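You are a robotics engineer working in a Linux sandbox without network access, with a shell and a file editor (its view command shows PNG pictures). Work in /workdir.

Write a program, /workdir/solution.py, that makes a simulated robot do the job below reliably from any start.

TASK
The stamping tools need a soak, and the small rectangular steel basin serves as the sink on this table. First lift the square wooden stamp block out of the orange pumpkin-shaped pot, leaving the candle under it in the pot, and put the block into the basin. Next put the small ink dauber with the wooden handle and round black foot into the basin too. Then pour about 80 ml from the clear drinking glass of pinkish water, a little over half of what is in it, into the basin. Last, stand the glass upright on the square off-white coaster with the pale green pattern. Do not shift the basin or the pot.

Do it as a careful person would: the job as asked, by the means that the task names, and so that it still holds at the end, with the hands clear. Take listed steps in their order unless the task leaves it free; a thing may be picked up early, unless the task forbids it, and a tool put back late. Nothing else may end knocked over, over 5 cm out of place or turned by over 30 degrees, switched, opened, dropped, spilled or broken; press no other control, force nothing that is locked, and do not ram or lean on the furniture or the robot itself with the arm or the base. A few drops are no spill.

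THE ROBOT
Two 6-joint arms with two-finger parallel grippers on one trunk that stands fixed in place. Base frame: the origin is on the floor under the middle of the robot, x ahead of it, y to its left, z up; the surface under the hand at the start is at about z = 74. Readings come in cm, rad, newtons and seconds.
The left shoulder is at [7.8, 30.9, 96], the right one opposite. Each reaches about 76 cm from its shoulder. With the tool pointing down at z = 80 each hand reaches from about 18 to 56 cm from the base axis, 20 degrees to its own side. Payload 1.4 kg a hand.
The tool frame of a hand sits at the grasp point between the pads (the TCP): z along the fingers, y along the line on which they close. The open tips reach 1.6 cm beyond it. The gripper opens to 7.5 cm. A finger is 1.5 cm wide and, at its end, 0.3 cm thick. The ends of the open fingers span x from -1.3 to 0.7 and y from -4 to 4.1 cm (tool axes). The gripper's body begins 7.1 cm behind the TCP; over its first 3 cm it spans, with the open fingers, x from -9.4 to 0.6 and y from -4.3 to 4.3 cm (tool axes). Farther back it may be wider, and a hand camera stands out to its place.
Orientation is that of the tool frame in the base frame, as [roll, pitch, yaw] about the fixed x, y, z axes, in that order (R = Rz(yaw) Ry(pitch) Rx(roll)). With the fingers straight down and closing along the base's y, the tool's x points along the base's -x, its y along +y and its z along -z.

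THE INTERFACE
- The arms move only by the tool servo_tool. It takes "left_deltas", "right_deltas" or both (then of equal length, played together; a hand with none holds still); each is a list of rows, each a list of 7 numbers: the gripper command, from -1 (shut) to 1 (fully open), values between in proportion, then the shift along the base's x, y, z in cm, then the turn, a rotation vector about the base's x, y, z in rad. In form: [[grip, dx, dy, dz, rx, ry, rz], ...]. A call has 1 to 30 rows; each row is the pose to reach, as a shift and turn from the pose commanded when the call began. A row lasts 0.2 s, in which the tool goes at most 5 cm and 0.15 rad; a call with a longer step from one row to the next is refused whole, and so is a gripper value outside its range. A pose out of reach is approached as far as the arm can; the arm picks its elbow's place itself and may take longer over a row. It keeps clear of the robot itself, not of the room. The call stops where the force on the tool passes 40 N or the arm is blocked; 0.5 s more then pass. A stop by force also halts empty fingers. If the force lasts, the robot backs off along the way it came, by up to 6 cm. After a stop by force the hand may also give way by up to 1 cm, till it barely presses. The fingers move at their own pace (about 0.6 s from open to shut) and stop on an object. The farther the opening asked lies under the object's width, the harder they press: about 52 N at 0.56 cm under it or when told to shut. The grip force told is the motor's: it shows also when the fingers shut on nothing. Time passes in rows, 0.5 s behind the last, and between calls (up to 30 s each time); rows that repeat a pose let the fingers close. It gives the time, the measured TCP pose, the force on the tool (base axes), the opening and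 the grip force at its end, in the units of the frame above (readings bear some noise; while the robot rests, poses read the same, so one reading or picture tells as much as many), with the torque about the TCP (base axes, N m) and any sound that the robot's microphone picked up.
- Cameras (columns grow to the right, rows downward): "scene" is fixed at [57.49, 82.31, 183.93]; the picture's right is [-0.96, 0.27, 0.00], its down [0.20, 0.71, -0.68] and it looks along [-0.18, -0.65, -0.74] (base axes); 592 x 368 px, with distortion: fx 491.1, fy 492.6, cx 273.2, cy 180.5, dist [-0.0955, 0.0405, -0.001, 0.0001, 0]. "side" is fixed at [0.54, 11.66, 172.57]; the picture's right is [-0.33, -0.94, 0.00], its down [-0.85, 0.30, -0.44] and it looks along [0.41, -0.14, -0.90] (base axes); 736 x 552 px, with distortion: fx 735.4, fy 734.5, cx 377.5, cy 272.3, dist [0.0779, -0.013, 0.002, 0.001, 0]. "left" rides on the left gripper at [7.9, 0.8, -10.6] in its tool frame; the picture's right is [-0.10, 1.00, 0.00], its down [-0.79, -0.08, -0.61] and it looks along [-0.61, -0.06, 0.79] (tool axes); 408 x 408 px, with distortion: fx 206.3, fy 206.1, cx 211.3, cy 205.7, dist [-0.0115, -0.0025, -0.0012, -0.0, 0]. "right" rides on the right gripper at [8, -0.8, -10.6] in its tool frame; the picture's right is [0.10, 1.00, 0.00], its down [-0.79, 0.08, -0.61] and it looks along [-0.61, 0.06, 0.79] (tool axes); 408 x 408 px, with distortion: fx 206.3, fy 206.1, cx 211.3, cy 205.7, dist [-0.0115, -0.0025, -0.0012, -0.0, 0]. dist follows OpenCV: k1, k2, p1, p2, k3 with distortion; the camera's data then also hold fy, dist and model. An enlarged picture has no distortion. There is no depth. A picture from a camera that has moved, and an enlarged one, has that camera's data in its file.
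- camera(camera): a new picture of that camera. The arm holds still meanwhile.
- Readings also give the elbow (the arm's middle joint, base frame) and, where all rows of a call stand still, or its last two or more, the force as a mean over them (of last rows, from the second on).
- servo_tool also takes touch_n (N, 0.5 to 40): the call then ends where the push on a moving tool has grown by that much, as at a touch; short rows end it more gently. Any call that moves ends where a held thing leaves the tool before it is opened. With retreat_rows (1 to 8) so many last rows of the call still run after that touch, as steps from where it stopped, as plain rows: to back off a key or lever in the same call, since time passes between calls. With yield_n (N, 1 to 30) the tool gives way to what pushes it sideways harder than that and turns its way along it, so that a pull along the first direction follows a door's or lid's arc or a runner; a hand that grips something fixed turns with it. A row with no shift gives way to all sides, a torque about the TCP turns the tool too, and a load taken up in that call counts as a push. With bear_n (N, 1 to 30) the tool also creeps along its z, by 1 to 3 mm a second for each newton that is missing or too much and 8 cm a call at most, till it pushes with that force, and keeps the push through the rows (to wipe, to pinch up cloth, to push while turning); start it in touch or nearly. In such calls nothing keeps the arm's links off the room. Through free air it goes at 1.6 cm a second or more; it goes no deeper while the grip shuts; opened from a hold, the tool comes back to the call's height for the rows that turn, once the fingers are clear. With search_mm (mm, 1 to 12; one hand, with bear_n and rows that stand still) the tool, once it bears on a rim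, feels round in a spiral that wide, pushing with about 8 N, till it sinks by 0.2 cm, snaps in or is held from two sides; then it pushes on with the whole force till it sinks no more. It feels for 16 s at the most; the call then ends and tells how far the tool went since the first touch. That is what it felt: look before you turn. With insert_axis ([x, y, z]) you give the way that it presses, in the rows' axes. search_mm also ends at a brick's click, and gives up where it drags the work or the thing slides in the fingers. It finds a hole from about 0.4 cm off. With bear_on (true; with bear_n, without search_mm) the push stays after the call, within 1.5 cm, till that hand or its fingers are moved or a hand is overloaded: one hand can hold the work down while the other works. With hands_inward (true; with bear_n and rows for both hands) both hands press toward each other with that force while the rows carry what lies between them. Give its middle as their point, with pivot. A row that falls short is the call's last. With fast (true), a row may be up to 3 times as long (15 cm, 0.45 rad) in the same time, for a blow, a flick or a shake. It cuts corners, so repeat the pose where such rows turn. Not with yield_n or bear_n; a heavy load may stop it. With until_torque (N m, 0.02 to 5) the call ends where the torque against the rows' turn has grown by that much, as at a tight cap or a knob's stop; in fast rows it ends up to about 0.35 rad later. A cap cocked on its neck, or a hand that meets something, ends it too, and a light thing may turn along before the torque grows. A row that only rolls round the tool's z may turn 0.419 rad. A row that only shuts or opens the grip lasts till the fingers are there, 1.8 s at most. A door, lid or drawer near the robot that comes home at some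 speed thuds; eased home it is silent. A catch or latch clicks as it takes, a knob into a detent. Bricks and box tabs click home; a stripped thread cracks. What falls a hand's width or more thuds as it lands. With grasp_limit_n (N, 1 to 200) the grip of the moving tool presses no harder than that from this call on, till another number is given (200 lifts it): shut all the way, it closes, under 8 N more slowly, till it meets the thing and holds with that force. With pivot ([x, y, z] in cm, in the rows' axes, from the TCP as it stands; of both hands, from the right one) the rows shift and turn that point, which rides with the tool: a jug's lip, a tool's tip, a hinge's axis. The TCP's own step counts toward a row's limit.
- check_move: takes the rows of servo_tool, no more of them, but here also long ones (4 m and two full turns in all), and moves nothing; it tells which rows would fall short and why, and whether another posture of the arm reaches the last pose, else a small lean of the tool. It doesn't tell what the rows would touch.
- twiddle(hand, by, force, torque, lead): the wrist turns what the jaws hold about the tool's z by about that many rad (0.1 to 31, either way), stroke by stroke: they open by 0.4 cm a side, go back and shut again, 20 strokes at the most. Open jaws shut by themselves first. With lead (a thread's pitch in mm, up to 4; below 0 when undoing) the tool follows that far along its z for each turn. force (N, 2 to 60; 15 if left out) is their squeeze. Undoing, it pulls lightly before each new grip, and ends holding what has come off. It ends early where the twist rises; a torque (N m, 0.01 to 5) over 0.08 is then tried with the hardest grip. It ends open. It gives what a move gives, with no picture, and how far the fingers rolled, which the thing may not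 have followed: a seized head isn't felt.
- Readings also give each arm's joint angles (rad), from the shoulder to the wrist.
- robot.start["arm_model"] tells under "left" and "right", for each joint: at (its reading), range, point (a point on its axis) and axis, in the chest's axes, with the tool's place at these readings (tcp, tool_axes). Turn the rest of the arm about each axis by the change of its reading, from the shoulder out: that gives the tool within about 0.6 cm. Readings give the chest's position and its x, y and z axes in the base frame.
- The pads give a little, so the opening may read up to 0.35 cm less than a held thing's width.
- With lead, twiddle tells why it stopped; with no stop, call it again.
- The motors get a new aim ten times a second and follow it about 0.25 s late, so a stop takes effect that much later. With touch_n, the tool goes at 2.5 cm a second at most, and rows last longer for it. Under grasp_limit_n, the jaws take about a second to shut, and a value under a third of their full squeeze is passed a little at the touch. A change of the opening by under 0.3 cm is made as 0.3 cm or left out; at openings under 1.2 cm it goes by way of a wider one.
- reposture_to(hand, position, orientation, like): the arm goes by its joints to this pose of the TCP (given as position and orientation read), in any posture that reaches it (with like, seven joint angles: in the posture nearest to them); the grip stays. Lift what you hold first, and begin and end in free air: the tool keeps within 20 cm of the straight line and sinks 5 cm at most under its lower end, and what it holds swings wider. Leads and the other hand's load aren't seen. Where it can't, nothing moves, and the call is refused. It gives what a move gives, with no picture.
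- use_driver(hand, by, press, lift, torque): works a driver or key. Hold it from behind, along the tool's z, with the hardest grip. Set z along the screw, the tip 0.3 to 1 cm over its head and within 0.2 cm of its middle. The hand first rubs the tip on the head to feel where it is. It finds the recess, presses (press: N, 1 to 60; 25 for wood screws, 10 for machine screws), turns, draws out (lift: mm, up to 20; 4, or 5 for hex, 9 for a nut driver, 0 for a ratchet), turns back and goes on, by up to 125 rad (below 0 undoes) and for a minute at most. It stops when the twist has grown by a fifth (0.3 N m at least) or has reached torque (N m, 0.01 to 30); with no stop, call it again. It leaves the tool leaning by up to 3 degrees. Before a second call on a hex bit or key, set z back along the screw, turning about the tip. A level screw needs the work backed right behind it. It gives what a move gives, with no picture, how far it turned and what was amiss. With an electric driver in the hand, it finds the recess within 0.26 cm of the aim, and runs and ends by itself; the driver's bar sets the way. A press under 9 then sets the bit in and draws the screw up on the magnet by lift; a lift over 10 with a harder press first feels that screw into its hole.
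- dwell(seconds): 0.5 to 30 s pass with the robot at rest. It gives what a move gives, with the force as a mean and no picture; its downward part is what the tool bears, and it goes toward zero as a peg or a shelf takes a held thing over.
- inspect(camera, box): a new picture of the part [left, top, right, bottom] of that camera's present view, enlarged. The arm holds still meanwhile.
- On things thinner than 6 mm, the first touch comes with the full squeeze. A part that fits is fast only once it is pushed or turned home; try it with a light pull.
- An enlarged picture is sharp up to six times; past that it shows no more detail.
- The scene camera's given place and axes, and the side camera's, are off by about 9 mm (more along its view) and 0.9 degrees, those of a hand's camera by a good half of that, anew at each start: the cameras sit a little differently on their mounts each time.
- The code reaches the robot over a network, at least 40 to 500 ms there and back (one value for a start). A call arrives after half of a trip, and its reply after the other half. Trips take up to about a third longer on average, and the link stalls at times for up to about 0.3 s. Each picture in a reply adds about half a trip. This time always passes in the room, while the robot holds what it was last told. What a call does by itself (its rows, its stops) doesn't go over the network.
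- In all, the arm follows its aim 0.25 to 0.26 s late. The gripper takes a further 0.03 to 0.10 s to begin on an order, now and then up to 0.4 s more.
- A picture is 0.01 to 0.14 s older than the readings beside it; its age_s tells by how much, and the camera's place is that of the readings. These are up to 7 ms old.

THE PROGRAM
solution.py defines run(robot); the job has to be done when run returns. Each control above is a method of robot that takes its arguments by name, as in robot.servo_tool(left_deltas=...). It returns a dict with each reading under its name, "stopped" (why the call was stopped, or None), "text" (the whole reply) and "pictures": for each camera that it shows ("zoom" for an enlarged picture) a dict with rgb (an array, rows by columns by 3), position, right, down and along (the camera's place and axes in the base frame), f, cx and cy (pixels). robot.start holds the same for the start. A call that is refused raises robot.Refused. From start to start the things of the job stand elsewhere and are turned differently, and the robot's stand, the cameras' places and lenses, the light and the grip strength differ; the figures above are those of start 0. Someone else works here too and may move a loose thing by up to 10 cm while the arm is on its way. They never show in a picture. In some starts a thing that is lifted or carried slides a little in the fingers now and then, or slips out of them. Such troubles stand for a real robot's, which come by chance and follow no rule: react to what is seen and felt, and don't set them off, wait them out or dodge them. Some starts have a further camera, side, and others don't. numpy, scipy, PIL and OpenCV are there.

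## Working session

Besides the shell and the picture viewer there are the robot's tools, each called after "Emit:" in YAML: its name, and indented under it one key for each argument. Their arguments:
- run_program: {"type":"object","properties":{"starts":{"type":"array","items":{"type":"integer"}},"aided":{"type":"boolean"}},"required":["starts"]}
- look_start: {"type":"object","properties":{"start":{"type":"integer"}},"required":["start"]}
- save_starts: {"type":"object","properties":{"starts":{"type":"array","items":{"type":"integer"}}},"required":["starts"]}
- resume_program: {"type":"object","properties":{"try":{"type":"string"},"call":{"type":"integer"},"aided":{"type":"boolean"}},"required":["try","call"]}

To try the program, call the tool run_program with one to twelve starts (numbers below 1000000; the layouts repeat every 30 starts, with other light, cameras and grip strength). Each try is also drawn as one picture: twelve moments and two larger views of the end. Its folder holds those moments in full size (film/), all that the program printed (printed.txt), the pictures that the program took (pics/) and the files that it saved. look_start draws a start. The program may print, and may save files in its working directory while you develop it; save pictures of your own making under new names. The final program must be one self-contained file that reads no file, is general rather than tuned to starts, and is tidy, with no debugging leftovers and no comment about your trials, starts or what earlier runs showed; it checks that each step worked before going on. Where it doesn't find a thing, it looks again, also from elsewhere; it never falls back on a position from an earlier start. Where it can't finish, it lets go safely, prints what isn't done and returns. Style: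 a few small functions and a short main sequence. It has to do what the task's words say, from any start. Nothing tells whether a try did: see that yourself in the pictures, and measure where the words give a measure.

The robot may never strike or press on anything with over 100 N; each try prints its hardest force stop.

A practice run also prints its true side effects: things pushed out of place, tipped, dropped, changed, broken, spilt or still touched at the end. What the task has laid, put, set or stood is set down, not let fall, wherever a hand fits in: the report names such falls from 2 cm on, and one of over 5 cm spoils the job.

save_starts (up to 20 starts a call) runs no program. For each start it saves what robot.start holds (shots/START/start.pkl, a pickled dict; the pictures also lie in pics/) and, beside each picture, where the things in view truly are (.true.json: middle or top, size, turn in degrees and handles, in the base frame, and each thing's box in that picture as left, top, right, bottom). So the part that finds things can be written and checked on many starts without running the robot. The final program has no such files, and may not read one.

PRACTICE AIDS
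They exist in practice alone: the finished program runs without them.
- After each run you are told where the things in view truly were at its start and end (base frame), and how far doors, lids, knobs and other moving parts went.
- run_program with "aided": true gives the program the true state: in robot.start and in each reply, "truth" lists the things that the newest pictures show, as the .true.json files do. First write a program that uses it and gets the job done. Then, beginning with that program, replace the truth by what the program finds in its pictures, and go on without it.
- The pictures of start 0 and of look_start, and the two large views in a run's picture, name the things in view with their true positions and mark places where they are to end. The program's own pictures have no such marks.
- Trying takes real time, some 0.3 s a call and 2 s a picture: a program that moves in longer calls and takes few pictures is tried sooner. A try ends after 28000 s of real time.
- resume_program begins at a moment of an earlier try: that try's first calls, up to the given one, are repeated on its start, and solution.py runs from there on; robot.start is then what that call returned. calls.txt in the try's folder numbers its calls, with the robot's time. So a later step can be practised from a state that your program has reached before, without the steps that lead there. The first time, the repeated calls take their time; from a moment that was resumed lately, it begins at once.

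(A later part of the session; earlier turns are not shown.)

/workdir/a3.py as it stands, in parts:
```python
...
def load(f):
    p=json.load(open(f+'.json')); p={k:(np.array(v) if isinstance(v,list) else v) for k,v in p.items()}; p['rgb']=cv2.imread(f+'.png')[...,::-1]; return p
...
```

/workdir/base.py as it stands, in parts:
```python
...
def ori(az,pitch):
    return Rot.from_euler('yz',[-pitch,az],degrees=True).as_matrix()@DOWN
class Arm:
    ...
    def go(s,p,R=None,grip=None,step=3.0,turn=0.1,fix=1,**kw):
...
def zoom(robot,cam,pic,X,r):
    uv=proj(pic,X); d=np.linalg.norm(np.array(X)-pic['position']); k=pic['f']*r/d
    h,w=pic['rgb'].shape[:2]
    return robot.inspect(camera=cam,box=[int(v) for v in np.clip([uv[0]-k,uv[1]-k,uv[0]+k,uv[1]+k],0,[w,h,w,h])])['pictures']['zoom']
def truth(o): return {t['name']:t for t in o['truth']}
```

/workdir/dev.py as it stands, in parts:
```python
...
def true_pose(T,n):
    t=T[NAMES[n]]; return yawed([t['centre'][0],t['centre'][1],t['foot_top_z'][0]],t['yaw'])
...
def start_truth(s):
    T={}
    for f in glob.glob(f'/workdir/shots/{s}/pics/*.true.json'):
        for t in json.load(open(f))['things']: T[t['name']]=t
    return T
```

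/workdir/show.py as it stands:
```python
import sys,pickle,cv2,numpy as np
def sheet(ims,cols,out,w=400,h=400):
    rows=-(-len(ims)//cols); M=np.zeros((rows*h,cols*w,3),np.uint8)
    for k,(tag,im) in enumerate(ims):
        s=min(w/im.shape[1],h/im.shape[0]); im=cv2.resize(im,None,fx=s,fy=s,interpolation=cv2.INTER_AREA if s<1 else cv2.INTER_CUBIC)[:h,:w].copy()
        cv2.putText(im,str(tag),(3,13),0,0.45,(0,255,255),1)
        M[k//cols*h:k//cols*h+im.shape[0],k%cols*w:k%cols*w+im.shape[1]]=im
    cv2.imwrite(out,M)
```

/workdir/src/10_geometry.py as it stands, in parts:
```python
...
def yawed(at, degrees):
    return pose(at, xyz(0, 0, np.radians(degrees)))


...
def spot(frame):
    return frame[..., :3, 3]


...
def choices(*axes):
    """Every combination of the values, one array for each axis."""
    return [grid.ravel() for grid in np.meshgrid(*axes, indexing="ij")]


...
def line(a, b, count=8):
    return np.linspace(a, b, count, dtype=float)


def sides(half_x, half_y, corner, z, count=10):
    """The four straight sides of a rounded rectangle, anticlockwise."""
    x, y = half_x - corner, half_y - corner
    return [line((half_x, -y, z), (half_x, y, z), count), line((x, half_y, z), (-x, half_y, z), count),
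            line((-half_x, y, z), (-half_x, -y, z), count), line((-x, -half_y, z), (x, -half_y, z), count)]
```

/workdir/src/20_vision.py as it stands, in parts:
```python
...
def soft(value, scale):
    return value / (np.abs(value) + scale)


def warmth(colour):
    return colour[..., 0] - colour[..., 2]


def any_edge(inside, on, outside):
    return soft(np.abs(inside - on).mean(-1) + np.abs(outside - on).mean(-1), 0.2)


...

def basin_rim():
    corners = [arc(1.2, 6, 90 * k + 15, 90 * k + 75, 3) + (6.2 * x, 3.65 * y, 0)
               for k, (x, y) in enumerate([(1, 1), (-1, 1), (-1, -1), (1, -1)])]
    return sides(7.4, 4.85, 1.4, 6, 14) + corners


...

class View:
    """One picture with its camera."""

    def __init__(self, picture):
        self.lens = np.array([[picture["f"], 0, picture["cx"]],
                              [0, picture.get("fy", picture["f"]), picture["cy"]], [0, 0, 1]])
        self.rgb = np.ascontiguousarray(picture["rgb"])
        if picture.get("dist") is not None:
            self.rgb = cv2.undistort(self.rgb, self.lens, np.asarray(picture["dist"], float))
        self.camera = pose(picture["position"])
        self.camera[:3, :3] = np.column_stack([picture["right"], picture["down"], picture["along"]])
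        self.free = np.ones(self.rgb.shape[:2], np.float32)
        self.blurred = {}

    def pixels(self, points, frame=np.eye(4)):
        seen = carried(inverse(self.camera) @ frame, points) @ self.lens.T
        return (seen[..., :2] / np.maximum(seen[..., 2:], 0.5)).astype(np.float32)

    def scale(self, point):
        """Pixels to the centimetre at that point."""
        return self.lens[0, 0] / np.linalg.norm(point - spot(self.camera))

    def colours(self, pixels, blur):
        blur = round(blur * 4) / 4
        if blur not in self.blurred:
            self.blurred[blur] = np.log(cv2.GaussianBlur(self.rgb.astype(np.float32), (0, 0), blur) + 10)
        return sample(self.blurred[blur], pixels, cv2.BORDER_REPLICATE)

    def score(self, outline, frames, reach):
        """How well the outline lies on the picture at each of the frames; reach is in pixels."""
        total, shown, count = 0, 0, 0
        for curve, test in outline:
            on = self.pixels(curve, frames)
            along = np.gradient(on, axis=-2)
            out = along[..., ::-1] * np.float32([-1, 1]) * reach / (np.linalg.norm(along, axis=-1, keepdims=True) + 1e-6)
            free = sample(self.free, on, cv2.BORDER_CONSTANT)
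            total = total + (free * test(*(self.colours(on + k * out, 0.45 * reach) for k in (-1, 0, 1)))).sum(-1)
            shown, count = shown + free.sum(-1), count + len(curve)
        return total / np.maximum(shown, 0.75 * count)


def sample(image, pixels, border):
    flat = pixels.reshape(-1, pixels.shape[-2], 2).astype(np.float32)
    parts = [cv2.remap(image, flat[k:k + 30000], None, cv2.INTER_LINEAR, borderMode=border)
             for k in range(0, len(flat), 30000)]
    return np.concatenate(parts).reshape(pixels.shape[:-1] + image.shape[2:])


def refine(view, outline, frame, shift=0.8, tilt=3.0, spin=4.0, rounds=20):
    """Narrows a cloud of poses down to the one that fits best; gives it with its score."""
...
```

View /workdir/v/a.png

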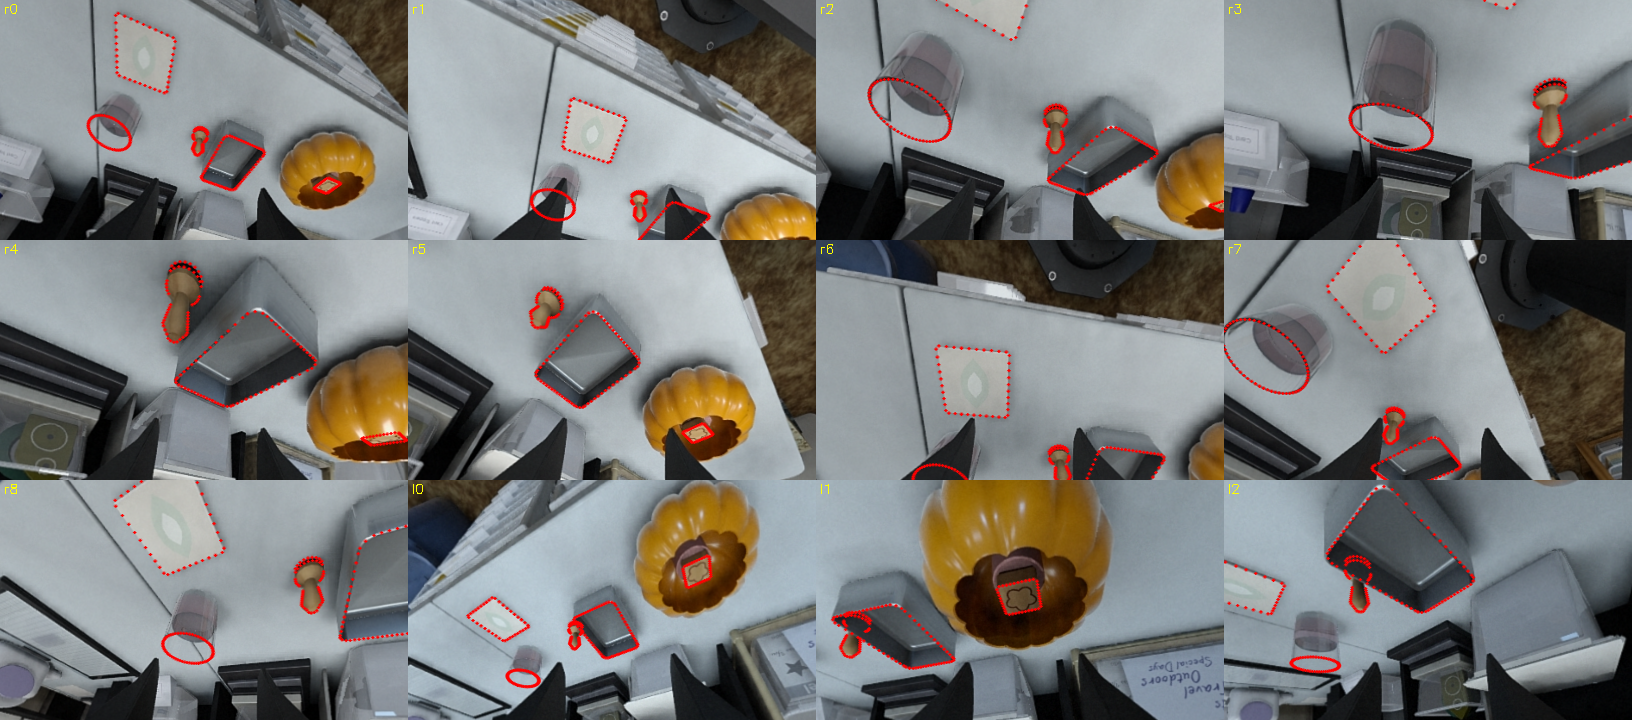

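```bash
cd /workdir; python3 - <<'E'
s=open('src/20_vision.py').read()
a=s.index('def basin_rim'); b=s.index('class View')
s=s[:a]+'''def pink_inside(inside, on, outside):
    step = inside - outside
    return soft(step[..., 0] + step[..., 2] - 2 * step[..., 1], 0.06) * (np.abs(warmth(step)) < 0.3)


def steel_edge(inside, on, outside):
    return any_edge(inside, on, outside) * (np.abs(warmth(inside) - warmth(on)) < 0.25) * (warmth(on) < 0.5)


def orange_edge(inside, on, outside):
    return any_edge(inside, on, outside) * (np.minimum(warmth(inside), warmth(outside)) > 1)


def mirrored(curves):
    return curves + [curve[::-1] * (1, -1, 1) for curve in curves]


def tested(test, curves):
    return [(curve, test) for curve in curves]


def flower(z):
    angle = np.linspace(0, 2 * np.pi, 40, endpoint=False)
    radius = 1.1 + 0.58 * np.abs(np.cos(2.5 * angle)) ** 0.85
    return xyz(radius * np.cos(angle), radius * np.sin(angle), z)


def finger_outline(width):
    return tested(dark_inside, mirrored([line((0.7, width / 2 + 0.75, -1.2), (0.7, width / 2 + 0.25, 1.4)),
                                         line((-0.9, width / 2, 1.4), (-3.6, width / 2, -1.2))]))


# Outlines run anticlockwise and start from the middle of the foot; round things face the camera with x.
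OUTLINES = {
    "pot": tested(orange_edge, [arc(6.2, 11.4)]) + tested(wood_inside, mirrored([arc(8.8, 6, 65, 115)[::4]])),
    "block": tested(any_edge, sides(1.95, 1.95, 0.3, 2.4)) + tested(dark_line, [flower(2.4)]),
    "dauber": tested(wood_inside, mirrored([line((0, 0.86, 3.6), (0, 1.15, 5.9)), arc(1.65, 1.25, 85, 130, 5),
                                            line((0, 1.05, 6.2), (0, 0.62, 6.9), 3), arc(0.55, 7, 130, 175, 3)]))
    + [(arc(1.7, 0.65, -65, 65, 9), any_edge), (arc(1.7, 0, -65, 65, 9), dark_inside)],
    "basin": tested(steel_edge, sides(7.4, 4.85, 1.4, 6, 12)
                    + [arc(1.2, 6, 90 * k + 15, 90 * k + 75, 3) + (6.2 * x, 3.65 * y, 0)
                       for k, (x, y) in enumerate([(1, 1), (-1, 1), (-1, -1), (1, -1)])]),
    "glass": [(arc(3.85, 9.1, 0, 354, 60), dark_line), (arc(3.5, 1.0, -75, 75, 20), pink_inside)],
    "coaster": tested(cream_inside, sides(4.72, 4.72, 0.4, 0.5)),
}
SYMMETRY = {"block": 360, "basin": 180, "coaster": 90}
GRAIN = {"pot": 1.0, "block": 0.35, "dauber": 0.5, "basin": 0.9, "glass": 0.5, "coaster": 1.0}


'''+s[b:]
s+='''
def facing(view, at):
    towards = spot(view.camera) - at
    return yawed(at, np.degrees(np.arctan2(towards[..., 1], towards[..., 0])))


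def search(view, name, area, height, keep=4):
    """The best fit of a thing that stands at this height somewhere in the area, with its score."""
    grain, outline = GRAIN[name], OUTLINES[name]
    x, y, yaw = choices(np.arange(*area[0], grain), np.arange(*area[1], grain), np.arange(0, SYMMETRY.get(name, 1), 10))
    at = xyz(x, y, height)
    frames = yawed(at, yaw) if name in SYMMETRY else facing(view, at)
    reach = max(1.5, 0.75 * grain * view.scale(at.mean(0)))
    scores = np.concatenate([view.score(outline, frames[k:k + 10000], reach) for k in range(0, len(at), 10000)])
    fits = []
    for _ in range(keep):
        best = np.argmax(scores)
        fits.append(refine(view, outline, frames[best], 0.8 * grain, 2.0, 4.0, 14))
        scores[(np.linalg.norm(at - at[best], axis=1) < 2 * grain) & (np.abs(yaw - yaw[best]) < 25)] = -1
    return fits
'''
open('src/20_vision.py','w').write(s)
E
cat > a5.py <<'E'
from dev import *
from multiprocessing import Pool
cv2.setNumThreads(1)
def one(s):
    d=pickle.load(open(f'shots/{s}/start.pkl','rb')); T=start_truth(s); out=[]
    for cam in ['side','scene']:
        v=View(d['pictures'][cam]); o=f'{s:2d} {cam:5s} {v.scale(np.array([48,-5,77])):.1f}'
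        for n in ['pot','basin','dauber','glass','coaster']:
            fits=search(v,n,((27,74),(-48,36)),TABLE)
            e=[np.linalg.norm((spot(F)-spot(true_pose(T,n)))[:2]) for F,_ in fits]
            tr=max([f[1] for f,x in zip(fits,e) if x<4],default=0); fa=max([f[1] for f,x in zip(fits,e) if x>=4],default=0)
            o+=f' | {n} {tr:.2f} {fa:.2f}{"*" if fa>=tr else " "}'
        out.append(o)
    return '\n'.join(out)
if __name__=='__main__':
    for o in Pool(2).imap(one,range(int(sys.argv[1]),int(sys.argv[2]))): print(o,flush=True)
E
time OMP_NUM_THREADS=1 OPENBLAS_NUM_THREADS=1 python3 a5.py 0 24
```

```text
 0 side  6.8 | pot 0.63 0.00  | basin 0.76 0.70  | dauber 0.56 0.47  | glass 0.44 0.14  | coaster 0.56 0.46 
 0 scene 3.5 | pot 0.73 0.00  | basin 0.72 0.61  | dauber 0.62 0.56  | glass 0.38 0.14  | coaster 0.59 0.56 
 1 side  7.1 | pot 0.68 0.00  | basin 0.73 0.65  | dauber 0.00 0.49* | glass 0.56 0.14  | coaster 0.62 0.51 
 1 scene 4.9 | pot 0.73 0.66  | basin 0.75 0.63  | dauber 0.59 0.58  | glass 0.50 0.15  | coaster 0.56 0.82*
 2 side  5.5 | pot 0.70 0.00  | basin 0.68 0.57  | dauber 0.53 0.49  | glass 0.50 0.15  | coaster 0.63 0.40 
 2 scene 5.2 | pot 0.66 0.00  | basin 0.68 0.66  | dauber 0.63 0.55  | glass 0.33 0.10  | coaster 0.61 0.00 
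 3 side  5.6 | pot 0.66 0.00  | basin 0.66 0.61  | dauber 0.00 0.50* | glass 0.34 0.14  | coaster 0.44 0.47*
 3 scene 5.6 | pot 0.62 0.00  | basin 0.69 0.65  | dauber 0.65 0.52  | glass 0.40 0.13  | coaster 0.59 0.57 
 4 side  6.9 | pot 0.65 0.00  | basin 0.68 0.53  | dauber 0.51 0.44  | glass 0.46 0.11  | coaster 0.48 0.45 
 4 scene 4.3 | pot 0.72 0.68  | basin 0.73 0.65  | dauber 0.59 0.54  | glass 0.43 0.13  | coaster 0.00 0.74*
 5 side  7.0 | pot 0.67 0.00  | basin 0.68 0.65  | dauber 0.54 0.46  | glass 0.45 0.12  | coaster 0.60 0.53 
 5 scene 4.9 | pot 0.66 0.00  | basin 0.78 0.57  | dauber 0.45 0.53* | glass 0.39 0.08  | coaster 0.63 0.64*
 6 side  5.4 | pot 0.70 0.00  | basin 0.00 0.68* | dauber 0.53 0.50  | glass 0.43 0.18  | coaster 0.63 0.55 
 6 scene 4.0 | pot 0.67 0.00  | basin 0.72 0.56  | dauber 0.59 0.60* | glass 0.00 0.16* | coaster 0.00 0.73*
 7 side  4.9 | pot 0.72 0.00  | basin 0.72 0.60  | dauber 0.00 0.53* | glass 0.42 0.15  | coaster 0.47 0.40 
 7 scene 3.5 | pot 0.59 0.57  | basin 0.00 0.75* | dauber 0.00 0.58* | glass 0.00 0.35* | coaster 0.00 0.61*
 8 side  5.6 | pot 0.73 0.00  | basin 0.75 0.57  | dauber 0.00 0.51* | glass 0.33 0.12  | coaster 0.00 0.51*
 8 scene 2.8 | pot 0.53 0.00  | basin 0.00 0.70* | dauber 0.57 0.52  | glass 0.33 0.15  | coaster 0.60 0.62*
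 9 side  6.2 | pot 0.69 0.00  | basin 0.73 0.59  | dauber 0.00 0.50* | glass 0.00 0.16* | coaster 0.00 0.51*
 9 scene 5.4 | pot 0.61 0.00  | basin 0.00 0.68* | dauber 0.65 0.48  | glass 0.35 0.12  | coaster 0.62 0.61 
10 side  5.5 | pot 0.55 0.00  | basin 0.53 0.70* | dauber 0.58 0.51  | glass 0.33 0.14  | coaster 0.52 0.62*
10 scene 4.9 | pot 0.64 0.00  | basin 0.73 0.58  | dauber 0.00 0.54* | glass 0.32 0.09  | coaster 0.60 0.51 
11 side  6.0 | pot 0.68 0.00  | basin 0.00 0.70* | dauber 0.60 0.47  | glass 0.44 0.13  | coaster 0.62 0.45 
11 scene 5.3 | pot 0.65 0.61  | basin 0.71 0.80* | dauber 0.63 0.46  | glass 0.45 0.13  | coaster 0.60 0.69*
12 side  5.3 | pot 0.73 0.00  | basin 0.72 0.00  | dauber 0.56 0.48  | glass 0.26 0.18  | coaster 0.54 0.52 
12 scene 4.0 | pot 0.46 0.00  | basin 0.00 0.70* | dauber 0.61 0.46  | glass 0.34 0.10  | coaster 0.60 0.61*
13 side  6.3 | pot 0.69 0.00  | basin 0.00 0.70* | dauber 0.00 0.51* | glass 0.55 0.12  | coaster 0.61 0.37 
13 scene 3.9 | pot 0.57 0.00  | basin 0.58 0.63* | dauber 0.51 0.52* | glass 0.00 0.16* | coaster 0.49 0.66*
14 side  6.3 | pot 0.68 0.00  | basin 0.00 0.68* | dauber 0.55 0.49  | glass 0.54 0.13  | coaster 0.59 0.24 
14 scene 4.8 | pot 0.66 0.00  | basin 0.60 0.55  | dauber 0.59 0.51  | glass 0.34 0.15  | coaster 0.57 0.68*
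15 side  6.8 | pot 0.68 0.00  | basin 0.72 0.51  | dauber 0.55 0.49  | glass 0.24 0.14  | coaster 0.51 0.65*
15 scene 4.9 | pot 0.64 0.00  | basin 0.74 0.00  | dauber 0.61 0.55  | glass 0.34 0.11  | coaster 0.59 0.55 
16 side  6.2 | pot 0.69 0.00  | basin 0.74 0.67  | dauber 0.58 0.44  | glass 0.54 0.14  | coaster 0.54 0.40 
16 scene 4.5 | pot 0.71 0.69  | basin 0.69 0.62  | dauber 0.60 0.58  | glass 0.44 0.16  | coaster 0.52 0.83*
17 side  5.8 | pot 0.69 0.00  | basin 0.00 0.68* | dauber 0.51 0.49  | glass 0.47 0.11  | coaster 0.52 0.45 
17 scene 3.5 | pot 0.44 0.33  | basin 0.74 0.64  | dauber 0.63 0.48  | glass 0.32 0.10  | coaster 0.60 0.73*
18 side  6.3 | pot 0.69 0.00  | basin 0.76 0.00  | dauber 0.54 0.50  | glass 0.48 0.11  | coaster 0.57 0.52 
18 scene 4.6 | pot 0.68 0.00  | basin 0.70 0.00  | dauber 0.60 0.59  | glass 0.42 0.11  | coaster 0.51 0.70*
19 side  4.0 | pot 0.71 0.00  | basin 0.70 0.63  | dauber 0.00 0.51* | glass 0.21 0.15  | coaster 0.58 0.47 
19 scene 4.7 | pot 0.62 0.00  | basin 0.71 0.61  | dauber 0.40 0.54* | glass 0.31 0.15  | coaster 0.60 0.65*
20 side  6.1 | pot 0.68 0.00  | basin 0.00 0.70* | dauber 0.57 0.48  | glass 0.58 0.12  | coaster 0.62 0.53 
20 scene 4.6 | pot 0.66 0.00  | basin 0.72 0.68  | dauber 0.61 0.59  | glass 0.38 0.14  | coaster 0.58 0.59*
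21 side  5.2 | pot 0.69 0.00  | basin 0.70 0.62  | dauber 0.56 0.51  | glass 0.50 0.13  | coaster 0.59 0.54 
21 scene 5.0 | pot 0.70 0.00  | basin 0.69 0.54  | dauber 0.57 0.60* | glass 0.51 0.14  | coaster 0.58 0.75*
22 side  5.9 | pot 0.71 0.00  | basin 0.71 0.61  | dauber 0.00 0.50* | glass 0.32 0.09  | coaster 0.48 0.49*
22 scene 4.6 | pot 0.59 0.00  | basin 0.00 0.65* | dauber 0.59 0.50  | glass 0.35 0.13  | coaster 0.60 0.47 
23 side  4.8 | pot 0.70 0.00  | basin 0.72 0.70  | dauber 0.58 0.52  | glass 0.44 0.12  | coaster 0.56 0.29 
23 scene 4.7 | pot 0.71 0.00  | basin 0.76 0.56  | dauber 0.62 0.56  | glass 0.42 0.11  | coaster 0.62 0.61 
real	1m2.829s
user	2m0.761s
sys	0m1.929s
```

```bash
cd /workdir; cat > a6.py <<'E'
from dev import *
from a3 import load
cv2.setNumThreads(1)
def white(v):
    x,y=choices(np.arange(33,62,1.),np.arange(-42,32,1.)); u=v.pixels(xyz(x,y,TABLE))
    c=v.colours(u[sample(v.free,u,cv2.BORDER_CONSTANT)>0.5],1.0)
    c=c[(np.abs(warmth(c))<0.35)]
    c=c[c[:,1]>np.percentile(c[:,1],85)-0.35]
    return np.median(c,0)
P={'pot':[('pot',arc(7.3,10.2))],'basin':[('bin',np.concatenate(sides(5,2.8,0,6,5))),('bout',np.concatenate(sides(12,9.5,0,0,5)))],
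   'dauber':[('dau',line((0,0,2),(0,0,6.3))),('foot',arc(1.7,0.3,-40,40,5))],'glass':[('gl',np.concatenate([arc(3.5,z,-50,50,6) for z in (1.8,2.8)]))],
   'coaster':[('co',np.concatenate(sides(4,4,0,0.6,5))),('green',arc(2.0,0.6,0,350,12)),('cout',np.concatenate(sides(5.6,5.6,0,0,5)))],'block':[('blk',arc(0.5,2.4,0,350,6))]}
if __name__=='__main__':
  S={}
  for s in range(40):
    d=pickle.load(open(f'shots/{s}/start.pkl','rb')); T=start_truth(s)
    for cam in ['side','scene']:
        v=View(d['pictures'][cam]); w=white(v); S.setdefault('white',[]).append([w[1],warmth(w),w[0]+w[2]-2*w[1]])
        for n in P:
            F=true_pose(T,n); c=spot(F); 
            fits=search(v,n,((c[0]-2.5,c[0]+2.5),(c[1]-2.5,c[1]+2.5)),c[2],1)
            if fits[0][1]<{'glass':0.25,'block':0.3}.get(n,0.5): continue
            for k,pts in P[n]:
                m=np.median(v.colours(v.pixels(pts,fits[0][0]),0.75)-w,0); S.setdefault(k,[]).append([m[1],warmth(m),m[0]+m[2]-2*m[1]])
  for k,a in S.items(): 
    q=np.percentile(a,[2,10,50,90,98],axis=0); print(k,len(a),'bright',q[:,0],'warm',q[:,1],'pink',q[:,2])
  D='runs/003_start11/pics/'
  for f in ['000_scene','001_zoom','002_zoom','004_zoom','005_zoom']:
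    v=View(load(D+f)); u=v.pixels(np.array([[55.,-13,74],[38,-6,74]])); print(f,[np.exp(c)-10 for c,k in zip(v.colours(u,2),sample(v.free,u,0)) if k])
E
time OMP_NUM_THREADS=1 python3 a6.py
```

```text
white 80 bright [5.13 5.19 5.28 5.35 5.37] warm [-0.11 -0.07 -0.03  0.03  0.07] pink [-0.05 -0.04 -0.01  0.01  0.02]
pot 71 bright [-0.51 -0.46 -0.4  -0.31 -0.28] warm [1.52 1.65 1.86 1.98 2.06] pink [-1.3  -1.22 -1.06 -0.88 -0.78]
bin 80 bright [-1.1  -1.01 -0.48  0.05  0.16] warm [-0.08 -0.06 -0.02  0.    0.03] pink [-0.02 -0.01 -0.    0.02  0.04]
bout 80 bright [-0.31 -0.12  0.    0.04  0.05] warm [-0.02 -0.01 -0.    0.04  0.34] pink [-0.06 -0.    0.    0.03  0.08]
dau 58 bright [-0.87 -0.75 -0.58 -0.32 -0.21] warm [0.47 0.51 0.58 0.63 0.65] pink [-0.15 -0.14 -0.12 -0.1  -0.09]
foot 58 bright [-1.4  -1.13 -0.83 -0.58 -0.37] warm [0.02 0.09 0.12 0.17 0.2 ] pink [-0.04 -0.03 -0.01  0.    0.02]
gl 65 bright [-0.61 -0.45 -0.37 -0.21 -0.1 ] warm [-0.01  0.01  0.04  0.09  0.15] pink [0.01 0.04 0.09 0.12 0.14]
co 65 bright [-0.    0.01  0.07  0.14  0.19] warm [0.07 0.07 0.08 0.09 0.1 ] pink [-0.01 -0.01 -0.    0.01  0.01]
green 65 bright [-0.02 -0.01  0.06  0.14  0.17] warm [0.05 0.05 0.06 0.07 0.07] pink [-0.07 -0.06 -0.05 -0.03 -0.02]
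cout 65 bright [-0.12 -0.09 -0.05 -0.01  0.01] warm [-0.02 -0.01 -0.    0.    0.01] pink [-0.01 -0.01  0.    0.01  0.01]
blk 78 bright [-0.32 -0.24 -0.14 -0.08 -0.06] warm [0.4  0.42 0.5  0.55 0.57] pink [-0.15 -0.13 -0.1  -0.06 -0.05]
000_scene [array([201.71, 204.37, 201.44], dtype=float32), array([179.11, 181.28, 178.21], dtype=float32)]
001_zoom [array([180.86, 183.73, 181.32], dtype=float32)]
002_zoom [array([153.39, 155.8 , 153.05], dtype=float32)]
004_zoom [array([157.17, 159.25, 156.81], dtype=float32)]
005_zoom [array([181.34, 184.4 , 181.64], dtype=float32), array([157.31, 159.63, 157.04], dtype=float32)]
real	0m35.125s
user	0m33.312s
sys	0m1.445s
```

```bash
cd /workdir; python3 - <<'E'
s=open('src/20_vision.py').read()
s=s.replace('''SYMMETRY = {''','''# Colours as ranges of brightness, warmth and pinkness against the table's (natural logs).
BARE = ((-0.45, -0.05, -0.04), (0.15, 0.04, 0.04))
STEEL = ((-1.4, -0.13, -0.06), (0.25, 0.08, 0.06))
SHADED_STEEL = ((-1.7, -0.15, -0.07), (-0.12, 0.25, 0.07))
ORANGE = ((-1.6, 1.0, -2.5), (0.4, 3.5, 0))
WOOD = ((-1.3, 0.3, -0.3), (0.2, 0.95, 0.02))
PINK = ((-1.0, -0.06, 0.03), (-0.02, 0.3, 0.3))
CREAM = ((-0.15, 0.035, -0.05), (0.35, 0.17, 0.035))
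PATCHES = {
    "pot": [(arc(7.4, 10.1, count=16), ORANGE)],
    "block": [(arc(0.55, 2.4, count=6), WOOD)],
    "dauber": [(line((0, 0, 1.8), (0, 0, 6.5)), WOOD), (arc(2.6, 3.5, 60, 300, 12) * (1.8, 1, 1), BARE)],
    "basin": [(np.concatenate(sides(5.5, 3, 0.8, 6, 4)), STEEL), (np.concatenate(sides(12, 9.5, 2, 1, 4)), BARE),
              (np.concatenate(sides(6.7, 4.2, 1, 5.6, 4)), SHADED_STEEL)],
    "glass": [(np.concatenate([arc(3.5, z, -55, 55, 6) for z in (1.4, 2.1)]), PINK)],
    "coaster": [(np.concatenate(sides(3.9, 3.9, 0.4, 0.6, 4)), CREAM), (np.concatenate(sides(5.9, 5.9, 1, 0, 4)), BARE)],
}
SYMMETRY = {''')
s=s.replace('''def pink_inside(inside, on, outside):
    step = inside - outside
    return soft(step[..., 0] + step[..., 2] - 2 * step[..., 1], 0.06) * (np.abs(warmth(step)) < 0.3)
''','''def pink_inside(inside, on, outside):
    return soft(pinkness(inside - outside), 0.06) * (np.abs(warmth(inside - outside)) < 0.3)
''').replace('''def any_edge(''','''def pinkness(colour):
    return colour[..., 0] + colour[..., 2] - 2 * colour[..., 1]


def any_edge(''',1)
s=s.replace('''        self.blurred = {}
''','''        self.blurred = {}
        self.white = None
''')
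s=s.replace('''    def score(self, outline''','''    def table_colour(self):
        pixels = self.pixels(xyz(*choices(np.arange(33, 62), np.arange(-42, 32), TABLE)))
        found = self.colours(pixels, 1)[sample(self.free, pixels, cv2.BORDER_CONSTANT) > 0.5]
        found = found[np.abs(warmth(found)) < 0.35]
        return np.median(found[found[:, 1] > np.percentile(found[:, 1], 85) - 0.35], 0)

    def likeness(self, patches, frames):
        """From 0 to 1, how far the patches show their colours at each of the frames."""
        result = 1.0
        for points, (low, high) in patches:
            pixels = self.pixels(points, frames)
            colour, free = self.colours(pixels, 1) - self.white, sample(self.free, pixels, cv2.BORDER_CONSTANT)
            tone = xyz(colour[..., 1], warmth(colour), pinkness(colour))
            hits = (((tone > low) & (tone < high)).all(-1) * free).sum(-1)
            result = result * np.minimum(hits / np.maximum(free.sum(-1), 0.5 * len(points)) / SHARE.get(low, 0.8), 1)
        return result

    def score(self, outline''')
s=s.replace('GRAIN = {','SHARE = {BARE[0]: 0.55, SHADED_STEEL[0]: 0.55, PINK[0]: 0.6}\nGRAIN = {')
a=s.index('    reach = max(1.5, 0.75 * grain')
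s=s[:a]+'''    alike = view.likeness(PATCHES[name], frames)
    likely = np.argsort(-alike)[:min(15000, max(keep, np.sum(alike > 0.4)))]
    frames, at, yaw = frames[likely], at[likely], yaw[likely]
    scores = alike[likely] * view.score(outline, frames, max(1.5, 0.75 * grain * view.scale(at.mean(0))))
    fits = []
    for _ in range(keep):
        best = np.argmax(scores)
        found, score = refine(view, outline, frames[best], 0.8 * grain, 2.0, 4.0, 14)
        fits.append((found, score * float(view.likeness(PATCHES[name], found[None])[0])))
        scores[(np.linalg.norm(at - at[best], axis=1) < 2 * grain) & (np.abs(yaw - yaw[best]) < 25)] = -1
    return fits
'''
open('src/20_vision.py','w').write(s)
s=open('a5.py').read()
s=s.replace("v=View(d['pictures'][cam]); ","v=View(d['pictures'][cam]); v.white=v.table_colour(); ").replace("""o+=f' | {n} {tr:.2f} {fa:.2f}{"*" if fa>=tr else " "}'""","""o+=f' |{n[:2]} {tr*100:2.0f} {fa*100:2.0f}{"*" if fa>=tr else " "}'""").replace("'\\n'.join(out)","' '.join(out)")
open('a5.py','w').write(s)
E
time OMP_NUM_THREADS=1 OPENBLAS_NUM_THREADS=1 python3 a5.py 0 40
```

```text
 0 side  6.8 |po 63  0  |ba 76 59  |da 56  0  |gl 44  0  |co 56  0   0 scene 3.5 |po 73  0  |ba 72 61  |da 62  0  |gl 38  8  |co 59  0 
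 1 side  7.1 |po 68  0  |ba 73  0  |da 49  0  |gl 56  9  |co 62  0   1 scene 4.9 |po 68 59  |ba 75 63  |da 27  0  |gl 50  8  |co 56  0 
 2 side  5.5 |po 70  0  |ba 68 50  |da 53  0  |gl 50  0  |co 63  0   2 scene 5.2 |po 66  0  |ba 68 50  |da 63  0  |gl 33  0  |co 61  0 
 3 side  5.6 |po 66  0  |ba 66 48  |da 44 37  |gl 11  4  |co 35 17   3 scene 5.6 |po 62  0  |ba 69 49  |da 65  0  |gl 40  6  |co 59  0 
 4 side  6.9 |po 65  0  |ba 64 38  |da 51  0  |gl 46  0  |co 48 22   4 scene 4.3 |po 51 48  |ba 73 63  |da 59  0  |gl 43  6  |co 55  0 
 5 side  7.0 |po 67  0  |ba 68 45  |da 54  0  |gl 45  8  |co 60  0   5 scene 4.9 |po 62  0  |ba 61 57  |da 32  0  |gl 39  7  |co 63  0 
 6 side  5.4 |po 70  0  |ba 66 59  |da 53 37  |gl 44  7  |co 63  0   6 scene 4.0 |po 67  0  |ba 72  0  |da 59  0  |gl 11  0  |co 46  0 
 7 side  4.9 |po 72  0  |ba 72 36  |da 44  0  |gl 41  0  |co 47  0   7 scene 3.5 |po 55  0  |ba  0 75* |da  0 58* |gl  0 36* |co 27 61*
 8 side  5.6 |po 73  0  |ba 73 51  |da 41  4  |gl 13  3  |co 15  9   8 scene 2.8 |po 46 42  |ba 65 58  |da 57  0  |gl 33  0  |co 60  0 
 9 side  6.2 |po 69  0  |ba 73 46  |da 29  0  |gl 10  4  |co 24 28*  9 scene 5.4 |po 60  0  |ba 61 66* |da 65  0  |gl 36  0  |co 62 61 
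10 side  5.5 |po 37  0  |ba 53  0  |da 53  0  |gl 33  3  |co 52  0  10 scene 4.9 |po 64  0  |ba 68 58  |da 38  0  |gl 33  0  |co 60  0 
11 side  6.0 |po 68  0  |ba 69 53  |da 60  0  |gl 44  5  |co 62  0  11 scene 5.3 |po 57 58* |ba 71 59  |da 63  0  |gl 45  0  |co 60  0 
12 side  5.3 |po 73  0  |ba 72  0  |da 56  0  |gl 26  0  |co 54  0  12 scene 4.0 |po 32 23  |ba 62 51  |da 61  0  |gl 34  2  |co 60  0 
13 side  6.3 |po 69  0  |ba 71 44  |da 47  0  |gl 55  8  |co 61  0  13 scene 3.9 |po 57  0  |ba 65  0  |da 39 20  |gl 12  6  |co 49  0 
14 side  6.3 |po 68  0  |ba  0 62* |da 55  0  |gl 54  8  |co 59  0  14 scene 4.8 |po 65  0  |ba  0 55* |da 53  0  |gl 34  4  |co 57  0 
15 side  6.8 |po 68  0  |ba 68  0  |da 56  0  |gl 24  0  |co 51  0  15 scene 4.9 |po 63  0  |ba 74  0  |da 61  0  |gl 35  6  |co 59  0 
16 side  6.2 |po 69  0  |ba 74 44  |da 58  0  |gl 54  8  |co 54  0  16 scene 4.5 |po 55 59* |ba 69 62  |da 60  0  |gl 44  0  |co 52  0 
17 side  5.8 |po 69  0  |ba 66 54  |da 51 24  |gl 47  7  |co 52  0  17 scene 3.5 |po 41  0  |ba 74 64  |da 63  0  |gl 32  8  |co 60  0 
18 side  6.3 |po 69  0  |ba 76  0  |da 54  0  |gl 48  0  |co 57  0  18 scene 4.6 |po 64  0  |ba 70  0  |da 60  0  |gl 42  0  |co 51  0 
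19 side  4.0 |po 71  0  |ba 70 63  |da 39 17  |gl  7 11* |co 58  0  19 scene 4.7 |po 62  0  |ba 71 61  |da 40  0  |gl 32  0  |co 60  0 
20 side  6.1 |po 68  0  |ba 71 55  |da 57  0  |gl 58  5  |co 62  0  20 scene 4.6 |po 67  0  |ba 72 59  |da 61  0  |gl 39  0  |co 58  0 
21 side  5.2 |po 69  0  |ba 70 55  |da 56  0  |gl 50  0  |co 59  0  21 scene 5.0 |po 70  0  |ba 69 54  |da 52  0  |gl 52  5  |co 58  0 
22 side  5.9 |po 71  0  |ba 71 41  |da 44  0  |gl 32  1  |co 48  0  22 scene 4.6 |po 59  0  |ba 67 54  |da 59  0  |gl 36 10  |co 60  0 
23 side  4.8 |po 70  0  |ba 72 62  |da 58  0  |gl 45  8  |co 56  0  23 scene 4.7 |po 71  0  |ba 49 49* |da 62  0  |gl 42  0  |co 62  0 
24 side  6.0 |po 64  0  |ba 73 65  |da 55  0  |gl 33  4  |co 63  0  24 scene 4.0 |po 42 32  |ba 68 60  |da 59  0  |gl 30  8  |co 59  0 
25 side  7.0 |po 69  0  |ba 64 44  |da 48  0  |gl 10  5  |co 59  0  25 scene 3.8 |po 68  0  |ba 71 55  |da 61  0  |gl 35  0  |co 60  0 
26 side  7.0 |po 70  0  |ba 69 57  |da 55 20  |gl 60  7  |co 62  0  26 scene 4.7 |po 55  0  |ba 45 85* |da  0 12* |gl  0 32* |co 48 54*
27 side  6.5 |po 70  0  |ba 72 62  |da 56  0  |gl 57  7  |co 60  0  27 scene 4.7 |po 67  0  |ba 72 56  |da 24  0  |gl 39  0  |co 62  0 
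28 side  7.4 |po 70  0  |ba 75  0  |da 44  0  |gl 27  0  |co 28  8  28 scene 4.9 |po 66  0  |ba 69 53  |da 62  0  |gl 34  6  |co 59  0 
29 side  5.7 |po 70  0  |ba 74  0  |da 40  0  |gl 11  0  |co 57  0  29 scene 4.6 |po 55 53  |ba 71 55  |da 63  0  |gl 34  0  |co 61  0 
30 side  5.2 |po 72  0  |ba 73 47  |da 44  0  |gl 48  0  |co 31  0  30 scene 4.1 |po 62  0  |ba 70 58  |da 61  0  |gl 37  4  |co 51  0 
31 side  6.4 |po 70  0  |ba 69  0  |da 44  0  |gl 44  0  |co 54  0  31 scene 4.1 |po 54  0  |ba 74 75* |da 18  0  |gl 40  7  |co 58  0 
32 side  4.5 |po 72  0  |ba 72  0  |da 44  0  |gl 10  7  |co 60  0  32 scene 4.8 |po  0 39* |ba 72 57  |da 61  0  |gl 30  0  |co 60  0 
33 side  6.1 |po 68  0  |ba 76 55  |da 56  0  |gl 50  6  |co 61  0  33 scene 4.9 |po 59  0  |ba 69 56  |da 60  0  |gl 35  0  |co 57  0 
34 side  6.5 |po 69  0  |ba 69 49  |da 43  0  |gl 11  3  |co 36 23  34 scene 4.4 |po 46  0  |ba 74 64  |da 59  0  |gl 41  4  |co 55  0 
35 side  7.1 |po 69  0  |ba 65 36  |da 48  0  |gl 36  0  |co 37 30  35 scene 4.6 |po 50  0  |ba 71 54  |da 59  0  |gl 46  5  |co 58  0 
36 side  6.3 |po 70  0  |ba 70 50  |da 53  0  |gl 49  7  |co 33 30  36 scene 5.8 |po 50  0  |ba 68 61  |da 59  0  |gl 30  8  |co 62 31 
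37 side  5.5 |po 38  0  |ba 66 38  |da 48  0  |gl 11  0  |co 58  0  37 scene 4.9 |po 71  0  |ba 75 63  |da 62  0  |gl 40  0  |co 61  0 
38 side  5.2 |po 73  0  |ba 71 53  |da 40 26  |gl 31  8  |co 32  0  38 scene 3.2 |po 38  0  |ba 66 50  |da 54  0  |gl 28  0  |co 59  0 
39 side  6.5 |po 66  0  |ba 70 49  |da 58  0  |gl 45  0  |co 56  0  39 scene 3.9 |po 70  0  |ba 73 49  |da 63  0  |gl 37  5  |co 53  0 
real	1m2.112s
user	1m54.478s
sys	0m7.242s
```

```bash
cd /workdir; cat > e3.py <<'E'
def run(robot):
    s=robot.start; T=truth(s); log=[]
    r=Arm(robot,'right'); l=Arm(robot,'left')
    def shot(a,tag,zs=()):
        p=robot.camera(camera=a.hand)['pictures'][a.hand]
        log.append((tag,a.hand,p,dict(a.o)))
        for n,rad in zs: log.append((tag+n,a.hand,zoom(robot,a.hand,p,T[n]['centre'],rad),dict(a.o)))
    log.append(('start','right',s['pictures']['right'],s))
    l.go([24,40,104],ori(10,10),step=4.5,fix=0)
    r.go([31,-11,110],ori(8,15),step=4.5,fix=0); shot(r,'A',[('cleaner tank',15)])
    r.go([39,-14,108],ori(0,28),step=4.5,fix=0); shot(r,'B')
    r.go([24,-40,104],ori(-10,10),step=4.5,fix=0)
    l.go([33,16,108],ori(-15,18),step=4.5,fix=0); shot(l,'L',[('cleaner tank',15),('flower rubber stamp',10)])
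    for _,_,_,o in log: o.pop('pictures',None) if o is not s else None
    pickle.dump((T,log),open('log.pkl','wb'))
E
cat base.py e3.py > solution.py
```

```text
(no output)
```

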